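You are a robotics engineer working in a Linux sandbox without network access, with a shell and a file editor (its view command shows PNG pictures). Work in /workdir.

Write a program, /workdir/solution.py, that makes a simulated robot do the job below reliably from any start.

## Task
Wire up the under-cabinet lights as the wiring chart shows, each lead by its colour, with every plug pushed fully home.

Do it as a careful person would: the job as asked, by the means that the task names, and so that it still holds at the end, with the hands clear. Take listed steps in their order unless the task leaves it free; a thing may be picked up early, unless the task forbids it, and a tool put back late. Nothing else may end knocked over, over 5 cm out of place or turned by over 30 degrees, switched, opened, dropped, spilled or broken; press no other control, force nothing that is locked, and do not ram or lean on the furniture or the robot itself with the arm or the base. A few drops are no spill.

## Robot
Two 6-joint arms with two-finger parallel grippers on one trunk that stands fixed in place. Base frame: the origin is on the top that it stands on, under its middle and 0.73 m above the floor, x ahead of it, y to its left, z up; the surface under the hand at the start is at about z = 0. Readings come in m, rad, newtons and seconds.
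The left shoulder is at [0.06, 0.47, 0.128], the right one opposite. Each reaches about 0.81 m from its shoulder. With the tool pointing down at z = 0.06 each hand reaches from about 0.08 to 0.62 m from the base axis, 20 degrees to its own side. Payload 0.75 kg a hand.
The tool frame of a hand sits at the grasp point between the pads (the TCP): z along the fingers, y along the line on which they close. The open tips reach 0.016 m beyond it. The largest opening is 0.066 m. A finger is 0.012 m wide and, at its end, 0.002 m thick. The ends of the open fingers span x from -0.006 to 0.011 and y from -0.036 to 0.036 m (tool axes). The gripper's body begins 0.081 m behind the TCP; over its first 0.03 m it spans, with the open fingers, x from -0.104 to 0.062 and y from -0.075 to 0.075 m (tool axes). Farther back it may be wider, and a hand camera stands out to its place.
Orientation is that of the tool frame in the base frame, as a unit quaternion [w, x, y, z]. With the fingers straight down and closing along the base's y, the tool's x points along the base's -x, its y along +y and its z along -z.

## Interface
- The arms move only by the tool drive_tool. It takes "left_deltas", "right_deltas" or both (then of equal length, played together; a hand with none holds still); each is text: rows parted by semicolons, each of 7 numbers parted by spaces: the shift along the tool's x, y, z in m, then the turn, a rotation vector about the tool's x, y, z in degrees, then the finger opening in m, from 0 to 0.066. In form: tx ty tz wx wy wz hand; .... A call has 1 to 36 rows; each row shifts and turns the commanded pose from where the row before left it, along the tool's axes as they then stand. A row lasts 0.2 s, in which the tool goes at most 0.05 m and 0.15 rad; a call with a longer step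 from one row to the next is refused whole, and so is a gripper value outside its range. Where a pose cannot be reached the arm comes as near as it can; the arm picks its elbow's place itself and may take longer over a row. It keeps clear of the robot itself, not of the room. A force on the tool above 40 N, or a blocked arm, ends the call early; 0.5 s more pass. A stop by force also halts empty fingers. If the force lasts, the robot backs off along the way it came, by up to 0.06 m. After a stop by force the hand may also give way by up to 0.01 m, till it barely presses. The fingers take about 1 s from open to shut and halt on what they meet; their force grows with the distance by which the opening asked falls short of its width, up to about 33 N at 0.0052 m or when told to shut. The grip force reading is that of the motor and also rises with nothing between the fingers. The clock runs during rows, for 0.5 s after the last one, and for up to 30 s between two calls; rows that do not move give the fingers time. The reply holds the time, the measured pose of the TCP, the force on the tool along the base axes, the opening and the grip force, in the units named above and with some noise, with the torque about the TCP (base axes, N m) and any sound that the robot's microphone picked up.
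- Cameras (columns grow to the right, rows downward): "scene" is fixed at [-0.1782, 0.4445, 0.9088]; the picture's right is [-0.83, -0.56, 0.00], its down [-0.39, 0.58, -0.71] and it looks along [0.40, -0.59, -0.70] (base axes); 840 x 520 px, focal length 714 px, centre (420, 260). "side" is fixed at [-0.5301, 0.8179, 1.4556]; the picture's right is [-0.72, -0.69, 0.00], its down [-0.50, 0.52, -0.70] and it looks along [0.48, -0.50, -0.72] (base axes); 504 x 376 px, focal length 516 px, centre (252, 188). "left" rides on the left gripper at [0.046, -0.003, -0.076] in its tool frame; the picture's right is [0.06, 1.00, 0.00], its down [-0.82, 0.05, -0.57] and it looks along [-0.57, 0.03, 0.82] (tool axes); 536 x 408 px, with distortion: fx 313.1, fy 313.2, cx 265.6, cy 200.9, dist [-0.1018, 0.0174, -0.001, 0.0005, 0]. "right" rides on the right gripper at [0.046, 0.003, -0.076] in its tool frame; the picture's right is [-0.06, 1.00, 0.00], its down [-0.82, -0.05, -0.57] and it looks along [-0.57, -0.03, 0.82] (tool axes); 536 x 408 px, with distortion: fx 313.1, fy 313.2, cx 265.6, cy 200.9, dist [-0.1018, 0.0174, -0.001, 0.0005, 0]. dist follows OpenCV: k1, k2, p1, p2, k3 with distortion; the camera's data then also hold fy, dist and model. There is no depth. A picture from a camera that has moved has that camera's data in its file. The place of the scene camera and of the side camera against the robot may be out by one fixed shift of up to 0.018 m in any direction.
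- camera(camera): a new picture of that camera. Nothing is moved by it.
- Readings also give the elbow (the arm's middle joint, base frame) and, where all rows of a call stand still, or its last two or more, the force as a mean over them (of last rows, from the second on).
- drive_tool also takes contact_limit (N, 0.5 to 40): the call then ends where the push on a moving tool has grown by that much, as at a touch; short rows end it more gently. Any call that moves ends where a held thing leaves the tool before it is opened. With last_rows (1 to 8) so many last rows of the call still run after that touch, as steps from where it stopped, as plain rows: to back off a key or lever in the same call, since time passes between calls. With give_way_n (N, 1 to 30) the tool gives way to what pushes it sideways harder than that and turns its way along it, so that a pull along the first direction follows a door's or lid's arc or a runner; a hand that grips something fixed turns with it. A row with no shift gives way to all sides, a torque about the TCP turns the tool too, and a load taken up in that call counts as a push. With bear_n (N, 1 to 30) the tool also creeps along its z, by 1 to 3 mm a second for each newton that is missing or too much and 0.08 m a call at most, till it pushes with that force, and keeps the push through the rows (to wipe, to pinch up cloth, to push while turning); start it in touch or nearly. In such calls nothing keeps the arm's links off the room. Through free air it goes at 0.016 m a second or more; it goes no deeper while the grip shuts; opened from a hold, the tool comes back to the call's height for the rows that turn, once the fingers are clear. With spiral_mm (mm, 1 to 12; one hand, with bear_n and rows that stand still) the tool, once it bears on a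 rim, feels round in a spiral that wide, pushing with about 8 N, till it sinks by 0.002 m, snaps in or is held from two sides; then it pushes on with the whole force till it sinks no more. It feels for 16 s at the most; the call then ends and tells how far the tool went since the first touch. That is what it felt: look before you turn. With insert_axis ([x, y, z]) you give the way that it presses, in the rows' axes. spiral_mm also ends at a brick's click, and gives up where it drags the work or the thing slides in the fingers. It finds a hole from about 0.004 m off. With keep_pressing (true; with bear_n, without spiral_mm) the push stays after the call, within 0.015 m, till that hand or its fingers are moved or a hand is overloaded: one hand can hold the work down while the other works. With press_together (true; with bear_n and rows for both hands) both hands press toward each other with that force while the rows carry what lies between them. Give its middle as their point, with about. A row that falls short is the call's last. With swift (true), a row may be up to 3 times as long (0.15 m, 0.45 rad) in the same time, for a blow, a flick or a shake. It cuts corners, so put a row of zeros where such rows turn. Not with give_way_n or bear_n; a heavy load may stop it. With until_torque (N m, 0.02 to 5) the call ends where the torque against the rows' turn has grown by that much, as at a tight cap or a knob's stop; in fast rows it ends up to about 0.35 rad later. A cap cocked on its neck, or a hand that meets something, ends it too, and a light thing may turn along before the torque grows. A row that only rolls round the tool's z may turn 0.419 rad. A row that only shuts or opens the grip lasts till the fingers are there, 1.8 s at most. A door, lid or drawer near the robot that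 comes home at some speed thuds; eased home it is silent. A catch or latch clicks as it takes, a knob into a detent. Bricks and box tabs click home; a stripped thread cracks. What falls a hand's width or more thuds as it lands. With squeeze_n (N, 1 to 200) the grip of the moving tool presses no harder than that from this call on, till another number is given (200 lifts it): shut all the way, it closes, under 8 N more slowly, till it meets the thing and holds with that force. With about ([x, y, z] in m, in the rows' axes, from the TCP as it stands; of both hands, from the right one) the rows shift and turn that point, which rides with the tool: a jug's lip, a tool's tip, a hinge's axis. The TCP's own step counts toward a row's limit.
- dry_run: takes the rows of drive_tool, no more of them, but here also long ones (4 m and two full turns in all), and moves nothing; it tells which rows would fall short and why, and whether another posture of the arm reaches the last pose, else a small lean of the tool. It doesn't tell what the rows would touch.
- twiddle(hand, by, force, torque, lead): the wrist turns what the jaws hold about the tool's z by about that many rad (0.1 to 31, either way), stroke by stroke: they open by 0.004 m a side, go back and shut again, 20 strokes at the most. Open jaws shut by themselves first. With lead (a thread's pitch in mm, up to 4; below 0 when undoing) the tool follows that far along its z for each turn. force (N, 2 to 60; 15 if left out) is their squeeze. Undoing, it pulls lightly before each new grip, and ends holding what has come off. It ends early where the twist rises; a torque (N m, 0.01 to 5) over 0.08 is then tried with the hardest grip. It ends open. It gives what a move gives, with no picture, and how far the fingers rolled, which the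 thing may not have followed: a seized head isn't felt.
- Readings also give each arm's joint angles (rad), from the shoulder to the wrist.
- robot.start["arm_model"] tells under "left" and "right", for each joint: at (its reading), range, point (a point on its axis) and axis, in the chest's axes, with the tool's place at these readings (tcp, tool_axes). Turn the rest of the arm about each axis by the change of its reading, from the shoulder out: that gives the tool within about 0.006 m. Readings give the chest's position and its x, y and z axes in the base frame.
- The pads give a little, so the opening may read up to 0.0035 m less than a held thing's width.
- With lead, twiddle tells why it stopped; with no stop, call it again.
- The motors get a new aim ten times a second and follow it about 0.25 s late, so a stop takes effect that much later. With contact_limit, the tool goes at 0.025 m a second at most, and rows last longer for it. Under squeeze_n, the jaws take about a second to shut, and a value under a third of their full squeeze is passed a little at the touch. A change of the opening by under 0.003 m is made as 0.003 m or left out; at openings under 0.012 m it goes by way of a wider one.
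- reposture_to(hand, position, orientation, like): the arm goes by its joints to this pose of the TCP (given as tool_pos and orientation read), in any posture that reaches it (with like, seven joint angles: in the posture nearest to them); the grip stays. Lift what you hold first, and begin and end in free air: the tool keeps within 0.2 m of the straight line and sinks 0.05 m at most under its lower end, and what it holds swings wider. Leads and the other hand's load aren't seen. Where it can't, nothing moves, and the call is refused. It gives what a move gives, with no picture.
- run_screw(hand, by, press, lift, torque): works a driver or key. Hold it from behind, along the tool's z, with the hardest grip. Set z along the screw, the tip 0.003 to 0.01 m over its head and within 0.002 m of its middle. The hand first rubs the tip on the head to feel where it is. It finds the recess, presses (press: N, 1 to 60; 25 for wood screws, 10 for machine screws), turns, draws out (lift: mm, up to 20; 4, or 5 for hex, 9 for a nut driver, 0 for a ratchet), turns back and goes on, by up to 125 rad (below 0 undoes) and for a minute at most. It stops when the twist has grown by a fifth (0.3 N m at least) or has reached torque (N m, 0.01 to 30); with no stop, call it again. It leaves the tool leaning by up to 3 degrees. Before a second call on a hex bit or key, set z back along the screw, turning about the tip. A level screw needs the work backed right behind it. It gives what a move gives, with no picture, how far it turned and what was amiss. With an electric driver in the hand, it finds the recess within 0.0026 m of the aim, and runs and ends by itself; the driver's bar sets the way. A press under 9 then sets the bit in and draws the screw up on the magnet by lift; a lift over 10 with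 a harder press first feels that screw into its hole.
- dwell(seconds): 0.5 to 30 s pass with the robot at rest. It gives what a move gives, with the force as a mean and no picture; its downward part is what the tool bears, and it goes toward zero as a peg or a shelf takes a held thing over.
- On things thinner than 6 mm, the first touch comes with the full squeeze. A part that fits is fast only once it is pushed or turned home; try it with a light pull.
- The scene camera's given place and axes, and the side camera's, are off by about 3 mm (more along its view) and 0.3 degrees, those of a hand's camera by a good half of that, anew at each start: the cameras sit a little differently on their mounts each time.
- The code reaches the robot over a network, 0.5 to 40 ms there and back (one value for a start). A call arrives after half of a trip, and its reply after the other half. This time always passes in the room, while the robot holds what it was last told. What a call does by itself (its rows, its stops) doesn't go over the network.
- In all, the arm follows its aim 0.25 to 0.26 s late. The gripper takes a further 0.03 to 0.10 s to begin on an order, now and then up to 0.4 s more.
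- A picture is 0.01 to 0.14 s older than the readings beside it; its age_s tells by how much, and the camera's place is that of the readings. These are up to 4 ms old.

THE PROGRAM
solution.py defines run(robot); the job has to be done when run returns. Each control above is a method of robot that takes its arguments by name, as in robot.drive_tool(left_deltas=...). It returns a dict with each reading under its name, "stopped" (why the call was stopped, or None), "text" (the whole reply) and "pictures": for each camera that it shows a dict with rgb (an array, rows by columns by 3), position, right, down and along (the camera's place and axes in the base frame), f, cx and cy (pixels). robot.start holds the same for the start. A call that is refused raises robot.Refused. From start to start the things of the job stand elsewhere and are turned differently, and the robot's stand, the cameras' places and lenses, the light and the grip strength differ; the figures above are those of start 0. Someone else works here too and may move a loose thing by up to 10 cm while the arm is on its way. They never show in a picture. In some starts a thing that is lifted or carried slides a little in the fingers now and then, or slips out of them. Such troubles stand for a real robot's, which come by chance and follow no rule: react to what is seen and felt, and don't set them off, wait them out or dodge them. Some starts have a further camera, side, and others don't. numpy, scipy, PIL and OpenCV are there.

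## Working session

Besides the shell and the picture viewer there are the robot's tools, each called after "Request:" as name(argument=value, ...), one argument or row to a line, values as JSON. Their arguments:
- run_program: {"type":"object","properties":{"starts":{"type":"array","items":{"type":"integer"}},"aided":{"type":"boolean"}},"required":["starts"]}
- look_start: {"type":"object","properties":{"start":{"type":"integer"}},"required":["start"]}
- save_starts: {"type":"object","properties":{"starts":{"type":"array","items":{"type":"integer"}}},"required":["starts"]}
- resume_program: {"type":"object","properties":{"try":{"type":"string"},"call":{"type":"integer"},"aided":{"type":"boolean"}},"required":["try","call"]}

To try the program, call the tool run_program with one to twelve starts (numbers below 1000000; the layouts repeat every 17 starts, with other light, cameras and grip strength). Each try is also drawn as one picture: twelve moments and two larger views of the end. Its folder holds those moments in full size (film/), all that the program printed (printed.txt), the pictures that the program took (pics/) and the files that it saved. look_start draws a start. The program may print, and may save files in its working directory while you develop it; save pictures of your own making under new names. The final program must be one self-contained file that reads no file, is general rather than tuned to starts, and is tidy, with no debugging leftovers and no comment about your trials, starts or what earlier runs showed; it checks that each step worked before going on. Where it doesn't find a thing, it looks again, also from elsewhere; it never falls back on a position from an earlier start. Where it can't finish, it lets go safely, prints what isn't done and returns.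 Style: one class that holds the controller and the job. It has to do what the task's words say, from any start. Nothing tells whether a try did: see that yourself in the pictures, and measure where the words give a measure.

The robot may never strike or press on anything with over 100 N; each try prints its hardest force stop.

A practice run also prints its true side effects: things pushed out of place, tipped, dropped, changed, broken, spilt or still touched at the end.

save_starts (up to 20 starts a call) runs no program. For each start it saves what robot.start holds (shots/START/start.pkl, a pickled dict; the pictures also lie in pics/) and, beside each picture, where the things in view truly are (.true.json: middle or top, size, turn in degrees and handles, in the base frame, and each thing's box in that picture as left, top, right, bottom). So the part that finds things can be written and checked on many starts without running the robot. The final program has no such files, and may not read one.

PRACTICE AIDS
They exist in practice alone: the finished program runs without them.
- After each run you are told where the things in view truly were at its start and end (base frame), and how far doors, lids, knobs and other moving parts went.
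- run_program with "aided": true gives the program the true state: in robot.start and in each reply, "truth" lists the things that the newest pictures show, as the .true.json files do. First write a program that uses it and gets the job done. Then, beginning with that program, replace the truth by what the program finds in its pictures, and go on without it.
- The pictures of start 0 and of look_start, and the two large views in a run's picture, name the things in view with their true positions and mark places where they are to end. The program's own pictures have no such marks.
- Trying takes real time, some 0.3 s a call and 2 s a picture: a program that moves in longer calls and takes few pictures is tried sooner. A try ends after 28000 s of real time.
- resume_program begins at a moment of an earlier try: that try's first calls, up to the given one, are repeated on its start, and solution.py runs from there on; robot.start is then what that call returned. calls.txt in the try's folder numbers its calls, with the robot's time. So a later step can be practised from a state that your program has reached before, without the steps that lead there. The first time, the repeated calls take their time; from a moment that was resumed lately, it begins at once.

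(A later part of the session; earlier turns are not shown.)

```bash
cd /workdir; sed -n 1155,1450p solution.py
```

```text
    def survey(self):
        """Find the loose plugs, looking first where they were last seen."""
        wanted = {colour: len(self.free_sockets(colour)) for colour in CHART}
        stations, found, self.table = list(STATIONS), [], blank_map()
        while stations:
            sure = [plug for plug in found if plug.score > 0.65 or not self.failures_at(plug)
                    and any(old.colour == plug.colour and apart(old.pose, plug.pose) < 0.006 for old in self.loose)]
            missing = [colour for colour in CHART if sum(plug.colour == colour for plug in sure) < wanted[colour]]
            if not missing:
                break
            clues = [old.pose[1, 3] for old in self.loose if old.colour in missing
                     and not any(apart(old.pose, plug.pose) < 0.02 for plug in sure)]
            here = self.tool(self.working)[1, 3]
            station = min(stations, key=lambda s: s[2] + 0.2 * abs(s[1] - here)
                          + min((abs(s[1] - y) for y in clues), default=0))
            stations.remove(station)
            table = self.look_down(station, 0.18)
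            found = best_plugs(found + [plug for colour in missing for plug in find_plugs(table, colour)
                                        if gap_to(plug.pose[None, :3, 3], self.fixtures()) > MARGIN], wanted)
        self.loose = found

    def look_closely(self, plug):
        """See a plug from straight above, and what lies beside it."""
        for shift in ((0, 0), (-0.025, 0.025), (-0.025, -0.025)):
            table = self.look_down(plug.pose[:2, 3] + shift, 0.11)
            near = [other for other in find_plugs(table, plug.colour) if apart(other.pose, plug.pose) < 0.025]
            if near:
                best = max(near, key=lambda other: other.score)
                if best.score > plug.score - 0.1 or apart(best.pose, plug.pose) < 0.005:
                    plug.pose, plug.clutter = best.pose, best.clutter
                    return
        raise RuntimeError("the %s plug is no longer where it was" % plug.colour)

    def follow_cable(self, plug, length):
        """Trace a plug's cable for that length, looking along it as far as is needed."""
        cable = []
        for _ in range(5):
            traced = trace_cable(self.table.leads[plug.colour], plug.pose, length)
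            if cable and len(traced) <= len(cable):
                break
            cable = traced or [plug.pose]
            self.look_down(cable[-1][:2, 3], 0.13)
        return traced

    # ------------------------------------------------------------ planning

    def free_sockets(self, colour):
        return [socket for socket in CHART[colour] if socket not in self.filled]

    def loose_plugs(self, colour):
        """The loose plugs of a lead that are known, the left one first."""
        return sorted((plug for plug in self.loose if plug.colour == colour), key=lambda plug: -plug.pose[1, 3])

    def failures_at(self, plug):
        return sum(apart(plug.pose, failure) < 0.02 for failure in self.failures)

    def strain(self, arm, tool):
        """A cost that grows as a pose, or the way to it, nears the end of the arm's reach."""
        room = min(self.room(arm, self.joints_for(arm, each)) for each in (tool, withdrawn(tool, 0.07)))
        return 4 * max(0.3 - room, 0) if room > 0.04 else np.inf

    def nearness(self, frame):
        """A cost that grows as a place nears the foot of an arm, where the hand has no room."""
        shoulders = apply(self.base(self.working.state), [arm.chain.shoulder for arm in self.arms.values()])
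        return 15 * max(0.19 - np.linalg.norm(shoulders[:, :2] - frame[:2, 3], axis=1).min(), 0)

    def fixtures(self):
        """The boxes of what stands round the leads, the robot's own feet included."""
        places = [np.zeros(2)] + [arm.chain.shoulder[:2] for arm in self.arms.values()]
        feet = [apply(self.base(self.working.state), [*place, 0]) for place in places]
        return [*SURROUNDINGS, *(part[:2] for part in RAIL_PARTS),
                *(foot + [(-half, -half, 0), (half, half, top)]
                  for foot in feet for half, top in ((0.1, 0.02), (0.07, 0.3)))]

    def way_for(self, thing, target, grasps, arm_costs):
        """The best arm and grasp to take a thing to a pose; it has no arm if there is no way."""
        boxes = self.fixtures() + [plug_box(socket) for socket in self.filled if apart(seated(socket), target) > 0.001]
        best = Record(cost=np.inf, crowding=np.inf, arm=None)
        hanging = any(abs(SOCKETS[socket][1] - thing.pose[1, 3]) < 0.035 for socket in self.filled)
        for name, option in product(arm_costs, grasps):
            arm, (beside, blocked) = self.arms[name], thing.clutter[option.along]
            over = option.high and not (hanging and thing.pose[0, 3] > -0.1)
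            crowding = 12 * blocked + (3 if over else 12) * beside + 0.6 * option.high
            cost = option.cost + crowding + arm_costs[name] + 0.5 * (arm is not self.working)
            if cost >= best.cost:
                continue
            ends = astride(thing.pose, option.hold), target @ option.hold
            cost += sum(self.strain(arm, end) for end in ends)
            if cost < best.cost and all(gap_to(apply(withdrawn(end, by), HAND), boxes) > MARGIN
                                        for end, by in product(ends, (0, 0.03, 0.06))):
                best = Record(cost=cost, crowding=crowding, arm=arm, hold=option.hold, start=ends[0], end=ends[1])
        return best

    def way_to_socket(self, plug, socket, arms=("right", "left")):
        """An arm pushes the better, the less it has to reach sideways; one that has failed comes later."""
        aside = {name: SOCKETS[socket][1] - apply(self.base(self.arms[name].state), self.arms[name].chain.shoulder)[1]
                 for name in arms}
        return self.way_for(plug, seated(socket), PLUG_GRASPS, {
            name: 10 * max(abs(aside[name]) - 0.35, 0) + self.pushes[socket].count(name) for name in arms})

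    def free_spots(self, plugs, length):
        """Places to lay one plug, or both plugs of a lead, with that much cable behind; each with its cost."""
        colour, width = plugs[0].colour, 0.025 * len(plugs)
        here = np.mean([plug.pose[1, 3] for plug in plugs])
        bound_for = np.mean([SOCKETS[socket][1] for socket in self.free_sockets(colour)])
        others = cv2.GaussianBlur(np.maximum(self.table.taken - self.table.leads[colour], 0), (0, 0), 3)
        earlier = self.order()[:self.order().index(colour)]
        for x, y, yaw in product(np.arange(-0.1, -0.24, -0.018), np.arange(-0.28, 0.37, 0.02), (0, -25, 25)):
            spot = lying(x, y, yaw)
            yield (4 * abs(x + 0.1) + 2 * abs(y - here) + 4 * abs(y - bound_for) + abs(yaw) / 100
                   + 25 * cover(others, spot, (-0.04, 0.03), (-width, width))
                   + 15 * cover(others, spot, (-length, -0.04), (-width, width))
                   + sum(apart(spot, other.pose) < width + 0.015 for other in self.loose if other.colour != colour)
                   + sum(2 * in_loop(place, lead, 0.035) for lead in earlier
                         for place in apply(spot, [(0, width - 0.025, 0), (0, 0.025 - width, 0)]))), spot

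    def cable_grips(self, plug, cable, ideal):
        """The best places to pinch a plug's cable, about that far along it."""
        others = np.maximum(self.table.taken - self.table.leads[plug.colour], 0)
        grips = []
        for index, frame in list(enumerate(cable))[2::2]:
            length = TIP[0] + STRIDE * (index + 1)
            around = (max(cover(self.table.taken, frame, (-0.009, 0.009), (side * 0.006, side * 0.018))
                          for side in (1, -1)), cover(others, frame, (-0.009, 0.009), (-0.006, 0.006)))
            grip = Record(pose=frame, length=length, clutter={0: around})
            grip.cost = 25 * abs(length - ideal) + 12 * sum(around) + self.nearness(frame) + 2 * self.failures_at(grip)
            if abs(length - ideal) < 0.05:
                grips.append(grip)
        return sorted(grips, key=lambda grip: grip.cost)[:6]

    def shift_options(self, plugs, cable, ideal):
        """Grips on a cable, each with where to lay it and the two places where its plugs hang from it; by cost."""
        colour = plugs[0].colour
        middle = np.mean([plug.pose[:3, 3] for plug in plugs], axis=0)
        anchors = [seated(socket)[:3, 3] for socket in CHART[colour] if socket in self.filled]
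        options = []
        for grip, (cost, spot) in product(self.cable_grips(plugs[0], cable, ideal), self.free_spots(plugs, ideal)):
            rest = LEAD_LENGTH[colour] - grip.length
            longer = max(grip.length, rest) if len(plugs) == 2 else grip.length
            side = np.sign(np.cross(middle - grip.pose[:3, 3], plugs[0].pose[:3, 3] - middle)[2])
            target = spot @ pose(turn("z", 90 * side), (0.008 - longer, 0, 0))
            tops = np.array([(min(middle[0], -0.06), middle[1], 0), apply(spot, [0.06, 0, 0])]) + [0, 0, longer + 0.05]
            for anchor in anchors:
                tops[0] = tethered(tops[0], anchor, 0.85 * rest)
            if all(np.linalg.norm([tops[1], target[:3, 3]] - anchor, axis=1).max() < 0.85 * rest for anchor in anchors):
                cost += grip.cost + self.nearness(target) + abs(heading(inv(grip.pose) @ target)) / 150
                options.append(Record(cost=cost, grip=grip, target=target, tops=tops))
        return sorted(options, key=lambda option: option.cost)

    def way_to_shift(self, plugs, cable, ideal):
        """How to pinch a cable, peel it off the table till its plugs hang, and lay it down again; or None."""
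        for option in self.shift_options(plugs, cable, ideal)[:150]:
            way = self.way_for(option.grip, option.target, CABLE_GRASPS, dict.fromkeys(self.arms, 0))
            if way.cost >= way.crowding + 2.5:
                continue
            way.up = [raised(way.start, 0.03), *(self.leaned(way.arm, pose(end[:3, :3], top), top)
                                                 for end, top in zip((way.start, way.end), option.tops))]
            if any(tool is None for tool in way.up) or not passes([*way.up, raised(way.end, 0.03)], self.fixtures()):
                continue
            if way.arm is not self.working or self.within_reach(
                    way.arm, withdrawn(way.start, 0.04), raised(way.start, -0.002), *way.up, way.end):
                return way
        return None

    def order(self):
        """The leads in the order in which they are to be plugged in."""
        def rank(colour):
            setbacks = self.setbacks[colour] // 4 + (not self.loose_plugs(colour))
            return bool(self.free_sockets(colour)), setbacks, len(self.free_sockets(colour)), ORDER.index(colour)

        return sorted(CHART, key=rank)

    def choose(self):
        """The loose plug to take next, and its socket; a plug is not taken past its twin."""
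        for colour in self.order():
            plugs = self.loose_plugs(colour)
            if len(plugs) == 2:
                options = [(apart(plug.pose, seated(socket)) + 0.1 * self.failures_at(plug) + self.nearness(plug.pose)
                            + 10 * max(0.05 - side * (SOCKETS[socket][1] - twin.pose[1, 3]), 0), plug, socket)
                           for plug, twin, socket, side in zip(plugs, plugs[::-1], CHART[colour], (1, -1))]
            else:
                options = [(apart(plug.pose, seated(socket)), plug, socket)
                           for plug, socket in product(plugs, self.free_sockets(colour))]
            if options:
                return min(options, key=lambda option: option[0])[1:]
        return None, None

    def hidden_plug(self):
        """A loose plug that is out of sight, placed by its cable."""
        for colour in sorted(CHART, key=lambda colour: self.setbacks[colour]):
            twins = [seated(socket) for socket in CHART[colour] if socket in self.filled]
            if len(twins) < 2:
                end = cable_end(self.table.leads[colour], (twins or [lying(-0.2, 0, 0)])[0], 0.5 - 0.2 * len(twins))
                if end is not None:
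                    return Record(colour=colour, pose=end)
        raise RuntimeError("no loose plug is in view")

    def in_the_way(self, plug, socket):
        """The colour of a loose lead that has to move before this plug goes in, if there is one.

        That is a lead over which this one would come to hang, or this one, if it is trapped or would be dragged."""
        wired = [lead for lead in CHART if not self.free_sockets(lead)]
        for other in sorted(self.loose, key=lambda other: (other.colour == plug.colour, other.pose[1, 3])):
            if other.colour != plug.colour:
                must_move = in_loop(other.pose[:2, 3], plug.colour, 0.025)
            else:
                must_move = (any(in_loop(other.pose[:2, 3], lead, -0.01) for lead in wired)
                             or other is not plug and apart(other.pose, seated(socket)) > LEAD_LENGTH[plug.colour])
            if must_move and len(self.free_sockets(other.colour)) == 2 and self.shifts[other.colour, plug.colour] < 2:
                self.shifts[other.colour, plug.colour] += 1
                return other.colour
        return None

    # ------------------------------------------------------------ handling a lead

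    def pinch_cable(self, arm, tool):
        """Feel down to the table astride a cable, and shut the fingers on it."""
        self.travel(arm, withdrawn(tool, 0.04), 0.03)
        for deepest in (-0.005, -0.009):
            self.settle(arm, raised(tool, 0.012), 0.003, 0.03)
            self.move(arm, raised(tool, 0.006), step=0.003)
            free = arm.force[2]
            for height in np.arange(0.0045, deepest, -0.0015):
                self.move(arm, raised(tool, height), free=False)
                if arm.force[2] > free + 6:
                    break
            if arm.force[2] > free + 12:
                self.move(arm, raised(tool, height + 0.001), free=False)
            self.grip(arm, 0)
            if arm.gap > CABLE_GAP:
                return
            self.grip(arm, 0.03)
        self.move(arm, withdrawn(tool, 0.04))
        raise RuntimeError("the fingers have missed the cable")

    def shift_clear(self, *plugs):
        """Lift a plug to a free place by its cable, or both by the lead's middle; tells whether there was a way."""
        ideal = LEAD_LENGTH[plugs[0].colour] / 2 if len(plugs) == 2 else 0.06
        ways = (self.way_to_shift(ends, self.follow_cable(ends[0], ideal + 0.05), ideal)
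                for ends in permutations(plugs))
        way = next(filter(None, ways), None)
        if way is None:
            return False
        arm, end = self.use(way.arm.name), way.start
        self.failures.append(way.start)
        self.pinch_cable(arm, way.start)
        try:
            if self.haul(arm, *way.up):
                self.failures.pop()
                end = way.end
        finally:
            if arm.gap > CABLE_GAP:
                self.move(arm, raised(end, 0.03), raised(end, 0.008), step=0.016)
        self.release(arm)
        self.grip(arm, OPEN)
        return True

    def measure_lying(self, arm, plug, first):
        """Correct a loose plug's pose from a new picture; at first it may be far off, or propped up."""
        view = self.look(arm)
        seen = inv(view.pose) @ plug.pose
        result = fit_plug(view, seen, plug.colour, LYING_SPREAD, (8, 4, 2))
        if first or result.share < 0.6:
            result = fit_plug(view, seen, plug.colour, LYING_SPREAD, (20, 14, 10, 6, 4, 2))
            propped = fit_plug(view, seen, plug.colour, PROPPED_SPREAD, (12, 8, 5, 3, 2), PROPPED)
            if propped.share > 0.7 and propped.merit > result.merit + 3:
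                result = propped
        if result.share < 0.45 or result.support < 25:
            raise RuntimeError("the %s plug is not under the hand" % plug.colour)
        plug.pose = plug.pose @ twist(result.state)
        ray = plug.pose[:3, 3] - view.pose[:3, 3]
        plug.pose = shifted(plug.pose, ray / ray[2] * max(-0.001 - apply(plug.pose, PLUG_PARTS[0])[:, 2].min(), 0))

    def close_on(self, arm, plug, hold):
        """Shut the fingers on a plug and nothing else, and note where it must then sit in them."""
        self.grip(arm, 0)
        if arm.gap < PLUG_GAP:
            raise RuntimeError("the fingers have missed the %s plug" % plug.colour)
        self.widths.append(arm.gap)
        if arm.gap > min(np.median(self.widths) + 0.00035, WIDE_GAP):
            raise RuntimeError("the fingers hold more than the %s plug" % plug.colour)
        miss = untwist(hold @ inv(self.tool(arm)) @ upright(plug.pose)) * [1, 0, 1, 0, 1, 0]
        arm.held = Record(colour=plug.colour, gripped=inv(hold) @ twist(miss), pose=inv(hold) @ twist(miss))

    def pick(self, arm, plug, socket, way):
        """Take a loose plug from the sides, and lift it."""
        self.travel(arm, withdrawn(way.start, 0.045), 0.04)
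        self.measure_lying(arm, plug, True)
        way = self.way_to_socket(plug, socket, [arm.name])
        if way.arm is None:
            raise RuntimeError("the %s plug cannot be reached" % plug.colour)
        for _ in range(3):
            self.move(arm, withdrawn(astride(plug.pose, way.hold), 0.02), opening=NARROW, step=0.01)
            self.measure_lying(arm, plug, False)
            if np.linalg.norm((withdrawn(astride(plug.pose, way.hold), 0.02) - self.tool(arm))[:3, 3]) < 0.003:
                break
```

```bash
cd /workdir; sed -n 1450,1720p solution.py
```

```text
                break
        self.settle(arm, astride(plug.pose, way.hold), 0.002)
        self.close_on(arm, plug, way.hold)
        tip = apply(plug.pose, TIP)
        if any(abs(SOCKETS[other][1] - tip[1]) < 0.03 for other in self.filled) and tip[0] > -0.045:
            self.move(arm, shifted(self.tool(arm), [-0.045 - tip[0], 0, 0.004]), step=0.01, free=False)
        self.move(arm, withdrawn(self.tool(arm), 0.035), step=0.01)
        self.look_at_held(arm)

    def look_at_held(self, arm):
        """Check that the plug is still well in the fingers, and see where it is."""
        if arm.gap < PLUG_GAP:
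            raise RuntimeError("the %s plug has slipped out of the fingers" % arm.held.colour)
        self.look(arm)
        if arm.gap > WIDE_GAP or not 3 < np.degrees(np.arcsin(arm.held.pose[2, 0])) < 50:
            raise RuntimeError("the %s plug has turned in the fingers" % arm.held.colour)

    def carry(self, arm, target):
        """Take the held plug forward and then along the rail, to above the target; tells whether it got there."""
        plug = self.tool(arm) @ arm.held.pose
        ahead = pose(target[:3, :3], (max(plug[0, 3], target[0, 3]), plug[1, 3], 0))
        start, corner, end = (pose(each[:3, :3], (min(each[0, 3], -0.055), each[1, 3], 0.055)) @ inv(arm.held.pose)
                              for each in (plug, ahead, target))
        if self.strain(arm, corner) == 0 and passes([start, corner, end], SURROUNDINGS):
            return self.haul(arm, start, corner, end)
        return self.haul(arm, start, end)

    def release(self, arm):
        arm.held = None
        self.grip(arm, float(np.clip(arm.gap + 0.013, NARROW, OPEN)))
        self.move(arm, withdrawn(self.tool(arm), 0.045), step=0.012)

    def tip(self, arm, socket):
        """Where the held plug's pin ends, from the socket's mouth."""
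        return apply(self.tool(arm) @ arm.held.pose, TIP) - SOCKETS[socket]

    def holding(self, arm, socket, depth, aside):
        """The hand's pose with the held plug's pin that deep in the socket."""
        return shifted(seated(socket, depth), np.r_[0, aside]) @ inv(arm.held.pose)

    def pressing(self, arm, tool, force):
        """The command with which the hand, at that pose, slides on and pushes straight toward the rail."""
        pin = apply(arm.held.pose, TIP)
        joints = self.joints_for(arm, tool)
        lag = arm.sag + FRICTION * np.sign(self.joints_for(arm, shifted(tool, (0.002, 0, 0))) - joints)
        lever = jacobian(lambda at: apply(self.base(arm.state) @ forward(arm.chain, at + arm.state[OFFSET]), pin),
                         joints)[0]
        strain = force * lever / STIFFNESS
        while True:
            command = forward(arm.chain, joints + lag + strain)
            if np.linalg.norm((command - arm.read)[:3, 3]) < REACH_BEYOND or np.abs(strain).max() < 0.001:
                return command
            strain[np.abs(strain).argmax()] *= 0.97

    def line_up(self, arm, socket, aside):
        """Bring the pin to just before the socket's mouth; tells whether it is there."""
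        for depth, tolerance in ((-0.02, 0.01), (-0.009, 0.003), (-0.003, 0.0012)):
            for _ in range(6):
                self.move(arm, self.holding(arm, socket, depth, aside), step=-0.7 * depth + 0.002)
                self.look_at_held(arm)
                miss = np.linalg.norm(self.tip(arm, socket)[1:] - aside)
                if miss < tolerance:
                    break
        return miss < 0.004

    def note_snap(self, arm):
        """A snap was heard: the held plug has gone home."""
        for socket in CHART[arm.held.colour]:
            if np.linalg.norm(self.tip(arm, socket)) < 0.025:
                for known in (self.filled, self.snapped, self.home):
                    known.add(socket)

    def note_empty(self, socket):
        for known in (self.filled, self.snapped, self.home):
            known.discard(socket)
        self.pushes[socket].clear()

    def push(self, arm, socket, aside=(0, 0)):
        """Push harder and harder, rocking the plug, till it has missed, or once more after it has snapped home."""
        trim = np.zeros(3)
        for force in range(4, 34, 3):
            snapped = socket in self.home
            tool = self.holding(arm, socket, min(self.tip(arm, socket)[0] + 0.001, PIN_LENGTH), aside)
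            stopped = self.drive(arm, [self.pressing(arm, swung(tool, SOCKETS[socket], trim + rock), force)
                                       for rock in ROCKING])
            if snapped or stopped or arm.gap < PLUG_GAP:
                break
            self.look(arm)
            tip = self.tip(arm, socket)
            if socket not in self.filled and (np.linalg.norm(tip[1:]) > 0.0045 or tip[0] < 0.003 and force >= 7):
                break
            if force >= 7:
                self.filled.add(socket)
            trim = np.clip(trim - 0.6 * untwist(self.tool(arm) @ arm.held.pose)[3:], -0.06, 0.06)
        if not stopped:
            self.drive(arm, [self.pressing(arm, self.tool(arm), less) for less in np.linspace(force, -2, 8)[1:]])

    def plug_in(self, arm, socket):
        """Try the held plug in its socket, a little to the sides too, till its pin goes in."""
        for aside in 0.0012 * np.array([(0, 0), (0, 0), (0, 1), (0, -1), (1, 0), (-1, 0)]):
            if self.line_up(arm, socket, aside):
                self.move(arm, self.holding(arm, socket, 0.004, aside), step=0.002, free=False)
                self.look_at_held(arm)
                self.push(arm, socket, aside)
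                if socket in self.filled:
                    return
            self.move(arm, shifted(self.tool(arm), [-0.045 - self.tip(arm, socket)[0], 0, 0]), step=0.006, free=False)
            self.look_at_held(arm)
        raise RuntimeError("the pin does not find the socket '%s'" % socket)

    def check_socket(self, arm, socket):
        """Note what a new picture shows of a socket; gives the pose of the plug in it, if one is seen."""
        view = self.look(arm)
        seen = inv(view.pose)
        result = fit_plug(view, seen @ seated(socket), LEAD_FOR[socket], SEATED_SPREAD, (6, 4, 2),
                          [np.r_[short, np.zeros(5)] for short in (0, -0.003, -0.006)])
        if result.share < 0.9 and match_socket(view, seen, SOCKETS[socket], 4) is not None:
            self.note_empty(socket)
            return None
        if result.share < 0.6 or result.support < 40:
            return None
        if result.state[0] > -0.0007 and (socket in self.snapped or len(self.pushes[socket]) > 2):
            self.home.add(socket)
        elif result.state[0] < (-0.002 if result.share > 0.9 else -0.0035):
            self.home.discard(socket)
        return seated(socket) @ twist(result.state)

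    def press_home(self, socket):
        """Take a new grip on a plug that is part of the way in, and push it again."""
        plug = Record(colour=LEAD_FOR[socket], pose=seated(socket, 0.006), clutter=NO_CLUTTER)
        way = self.way_to_socket(plug, socket)
        self.pushes[socket].append(way.arm and way.arm.name)
        if way.arm is None:
            raise RuntimeError("the plug in '%s' cannot be reached" % socket)
        arm = self.use(way.arm.name)
        self.travel(arm, withdrawn(way.start, 0.045), NARROW)
        for by in (0.02, 0.02, 0):
            measured = self.check_socket(arm, socket)
            if socket in self.home or socket not in self.filled:
                return
            plug.pose = plug.pose if measured is None else measured
            self.settle(arm, withdrawn(astride(plug.pose, way.hold), by), 0.002)
        try:
            self.close_on(arm, plug, way.hold)
        finally:
            if arm.gap < PLUG_GAP and measured is None:
                self.note_empty(socket)
        self.look(arm)
        self.push(arm, socket)
        self.release(arm)
        self.check_socket(arm, socket)

    def put_down(self, arm):
        """Lay the held plug on a free spot near where it is."""
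        plug = self.tool(arm) @ arm.held.pose
        if plug[0, 3] > -0.045:
            self.move(arm, shifted(self.tool(arm), [-0.05 - plug[0, 3], 0, 0]), step=0.006, free=False)
        spots = [lying(min(plug[0, 3], -0.085) - back, plug[1, 3] + side, heading(plug))
                 for back, side in product((0, 0.025, 0.05), (0, -0.025, 0.025))]
        self.carry(arm, min(spots, key=lambda spot: apart(spot, plug)
                            + cover(self.table.taken, spot, (-0.03, 0.025), (-0.02, 0.02))))
        plug = self.tool(arm) @ arm.held.pose
        spot = lying(*plug[:2, 3], heading(plug))
        self.failures.append(spot)
        for height in (0.015, 0.003):
            self.move(arm, raised(spot, height) @ inv(arm.held.pose), step=0.01, free=height > 0.01)

    def let_go(self):
        """Put down what the working hand holds, unless it is in a socket, and lift the hand clear."""
        arm = self.working
        if arm.opening >= NARROW:
            return
        try:
            self.grip(arm, 0)
            if (arm.held and arm.gap > PLUG_GAP
                    and all(np.abs(self.tip(arm, socket) - [0.008, 0, 0]).max() > 0.005 for socket in self.filled)):
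                self.put_down(arm)
        finally:
            self.release(arm)

    # ------------------------------------------------------------ the job

    def wire_one(self):
        """Take one loose plug to its socket, or clear the way for that."""
        self.survey()
        plug, socket = self.choose()
        if plug is None:
            plug = self.hidden_plug()
            self.setbacks[plug.colour] += 1
            if not self.shift_clear(plug):
                raise RuntimeError("a hidden plug cannot be lifted out")
            return
        obstacle = self.in_the_way(plug, socket)
        if obstacle and self.shift_clear(*self.loose_plugs(obstacle)):
            return
        setbacks = self.setbacks[plug.colour]
        self.setbacks[plug.colour] += 1
        self.failures.append(plug.pose)
        self.look_closely(plug)
        way = self.way_to_socket(plug, socket)
        shift_first = setbacks % 2 == 0 if way.crowding > CROWDED else setbacks % 3 == 2
        if shift_first or way.arm is None:
            plugs = self.loose_plugs(plug.colour)
            if len(plugs) == 2 and self.shift_clear(*plugs) or self.shift_clear(plug):
                return
        if way.arm is None:
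            raise RuntimeError("the %s plug cannot be reached" % plug.colour)
        arm = self.use(way.arm.name)
        self.pick(arm, plug, socket, way)
        if not self.carry(arm, seated(socket)):
            raise RuntimeError("the %s lead has caught on something" % plug.colour)
        self.plug_in(arm, socket)
        self.failures.pop()
        self.setbacks[plug.colour] = 0
        self.loose = [other for other in self.loose if other is not plug]
        self.pushes[socket].append(arm.name)
        self.release(arm)
        self.check_socket(arm, socket)

    def inspect(self):
        """Look at every plug in the rail once more."""
        self.tugged = False
        for socket in [socket for socket in SOCKETS if socket in self.filled]:
            plug = Record(pose=seated(socket), clutter=NO_CLUTTER)
            way = self.way_for(plug, plug.pose, PLUG_GRASPS, {name: 5 * (name != "right") for name in self.arms})
            if way.arm:
                self.travel(self.use(way.arm.name), withdrawn(way.start, 0.06), OPEN)
                self.check_socket(way.arm, socket)

    def next_step(self):
        """Do the next thing that is needed; tells whether the job is done."""
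        self.let_go()
        if self.tugged:
            self.inspect()
        short = min(self.filled - self.home, key=lambda socket: (len(self.pushes[socket]), socket), default=None)
        if short and (len(self.pushes[short]) < 4 or len(self.filled) == len(SOCKETS)):
            self.press_home(short)
        elif len(self.filled) < len(SOCKETS):
            self.wire_one()
        else:
            self.inspect()
            return len(self.home) == len(SOCKETS)
        return False

    def attempt(self, step):
        """Run a step, and report the trouble if it meets any."""
        try:
            return step()
        except (RuntimeError, self.robot.Refused) as trouble:
            print("Trouble:", trouble)
            return False

    def run(self):
        try:
            if any(self.attempt(self.find_rail) for _ in range(3)):
                for _ in range(MOST_STEPS):
                    if self.attempt(self.next_step):
                        break
        finally:
            self.attempt(self.let_go)
            self.attempt(lambda: self.park(self.working))
            for socket in SOCKETS:
                if socket not in self.home:
                    print("Not done: the %s lead is %s '%s'." % (
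                        LEAD_FOR[socket], "not fully home in" if socket in self.filled else "not plugged into", socket))


def run(robot):
    Wiring(robot).run()
```

```bash
cd /workdir; ls shots | wc -l; ls shots | tr '\n' ' '
```

```text
17
0 1 10 11 12 13 14 15 16 2 3 4 5 6 7 8 9 
```

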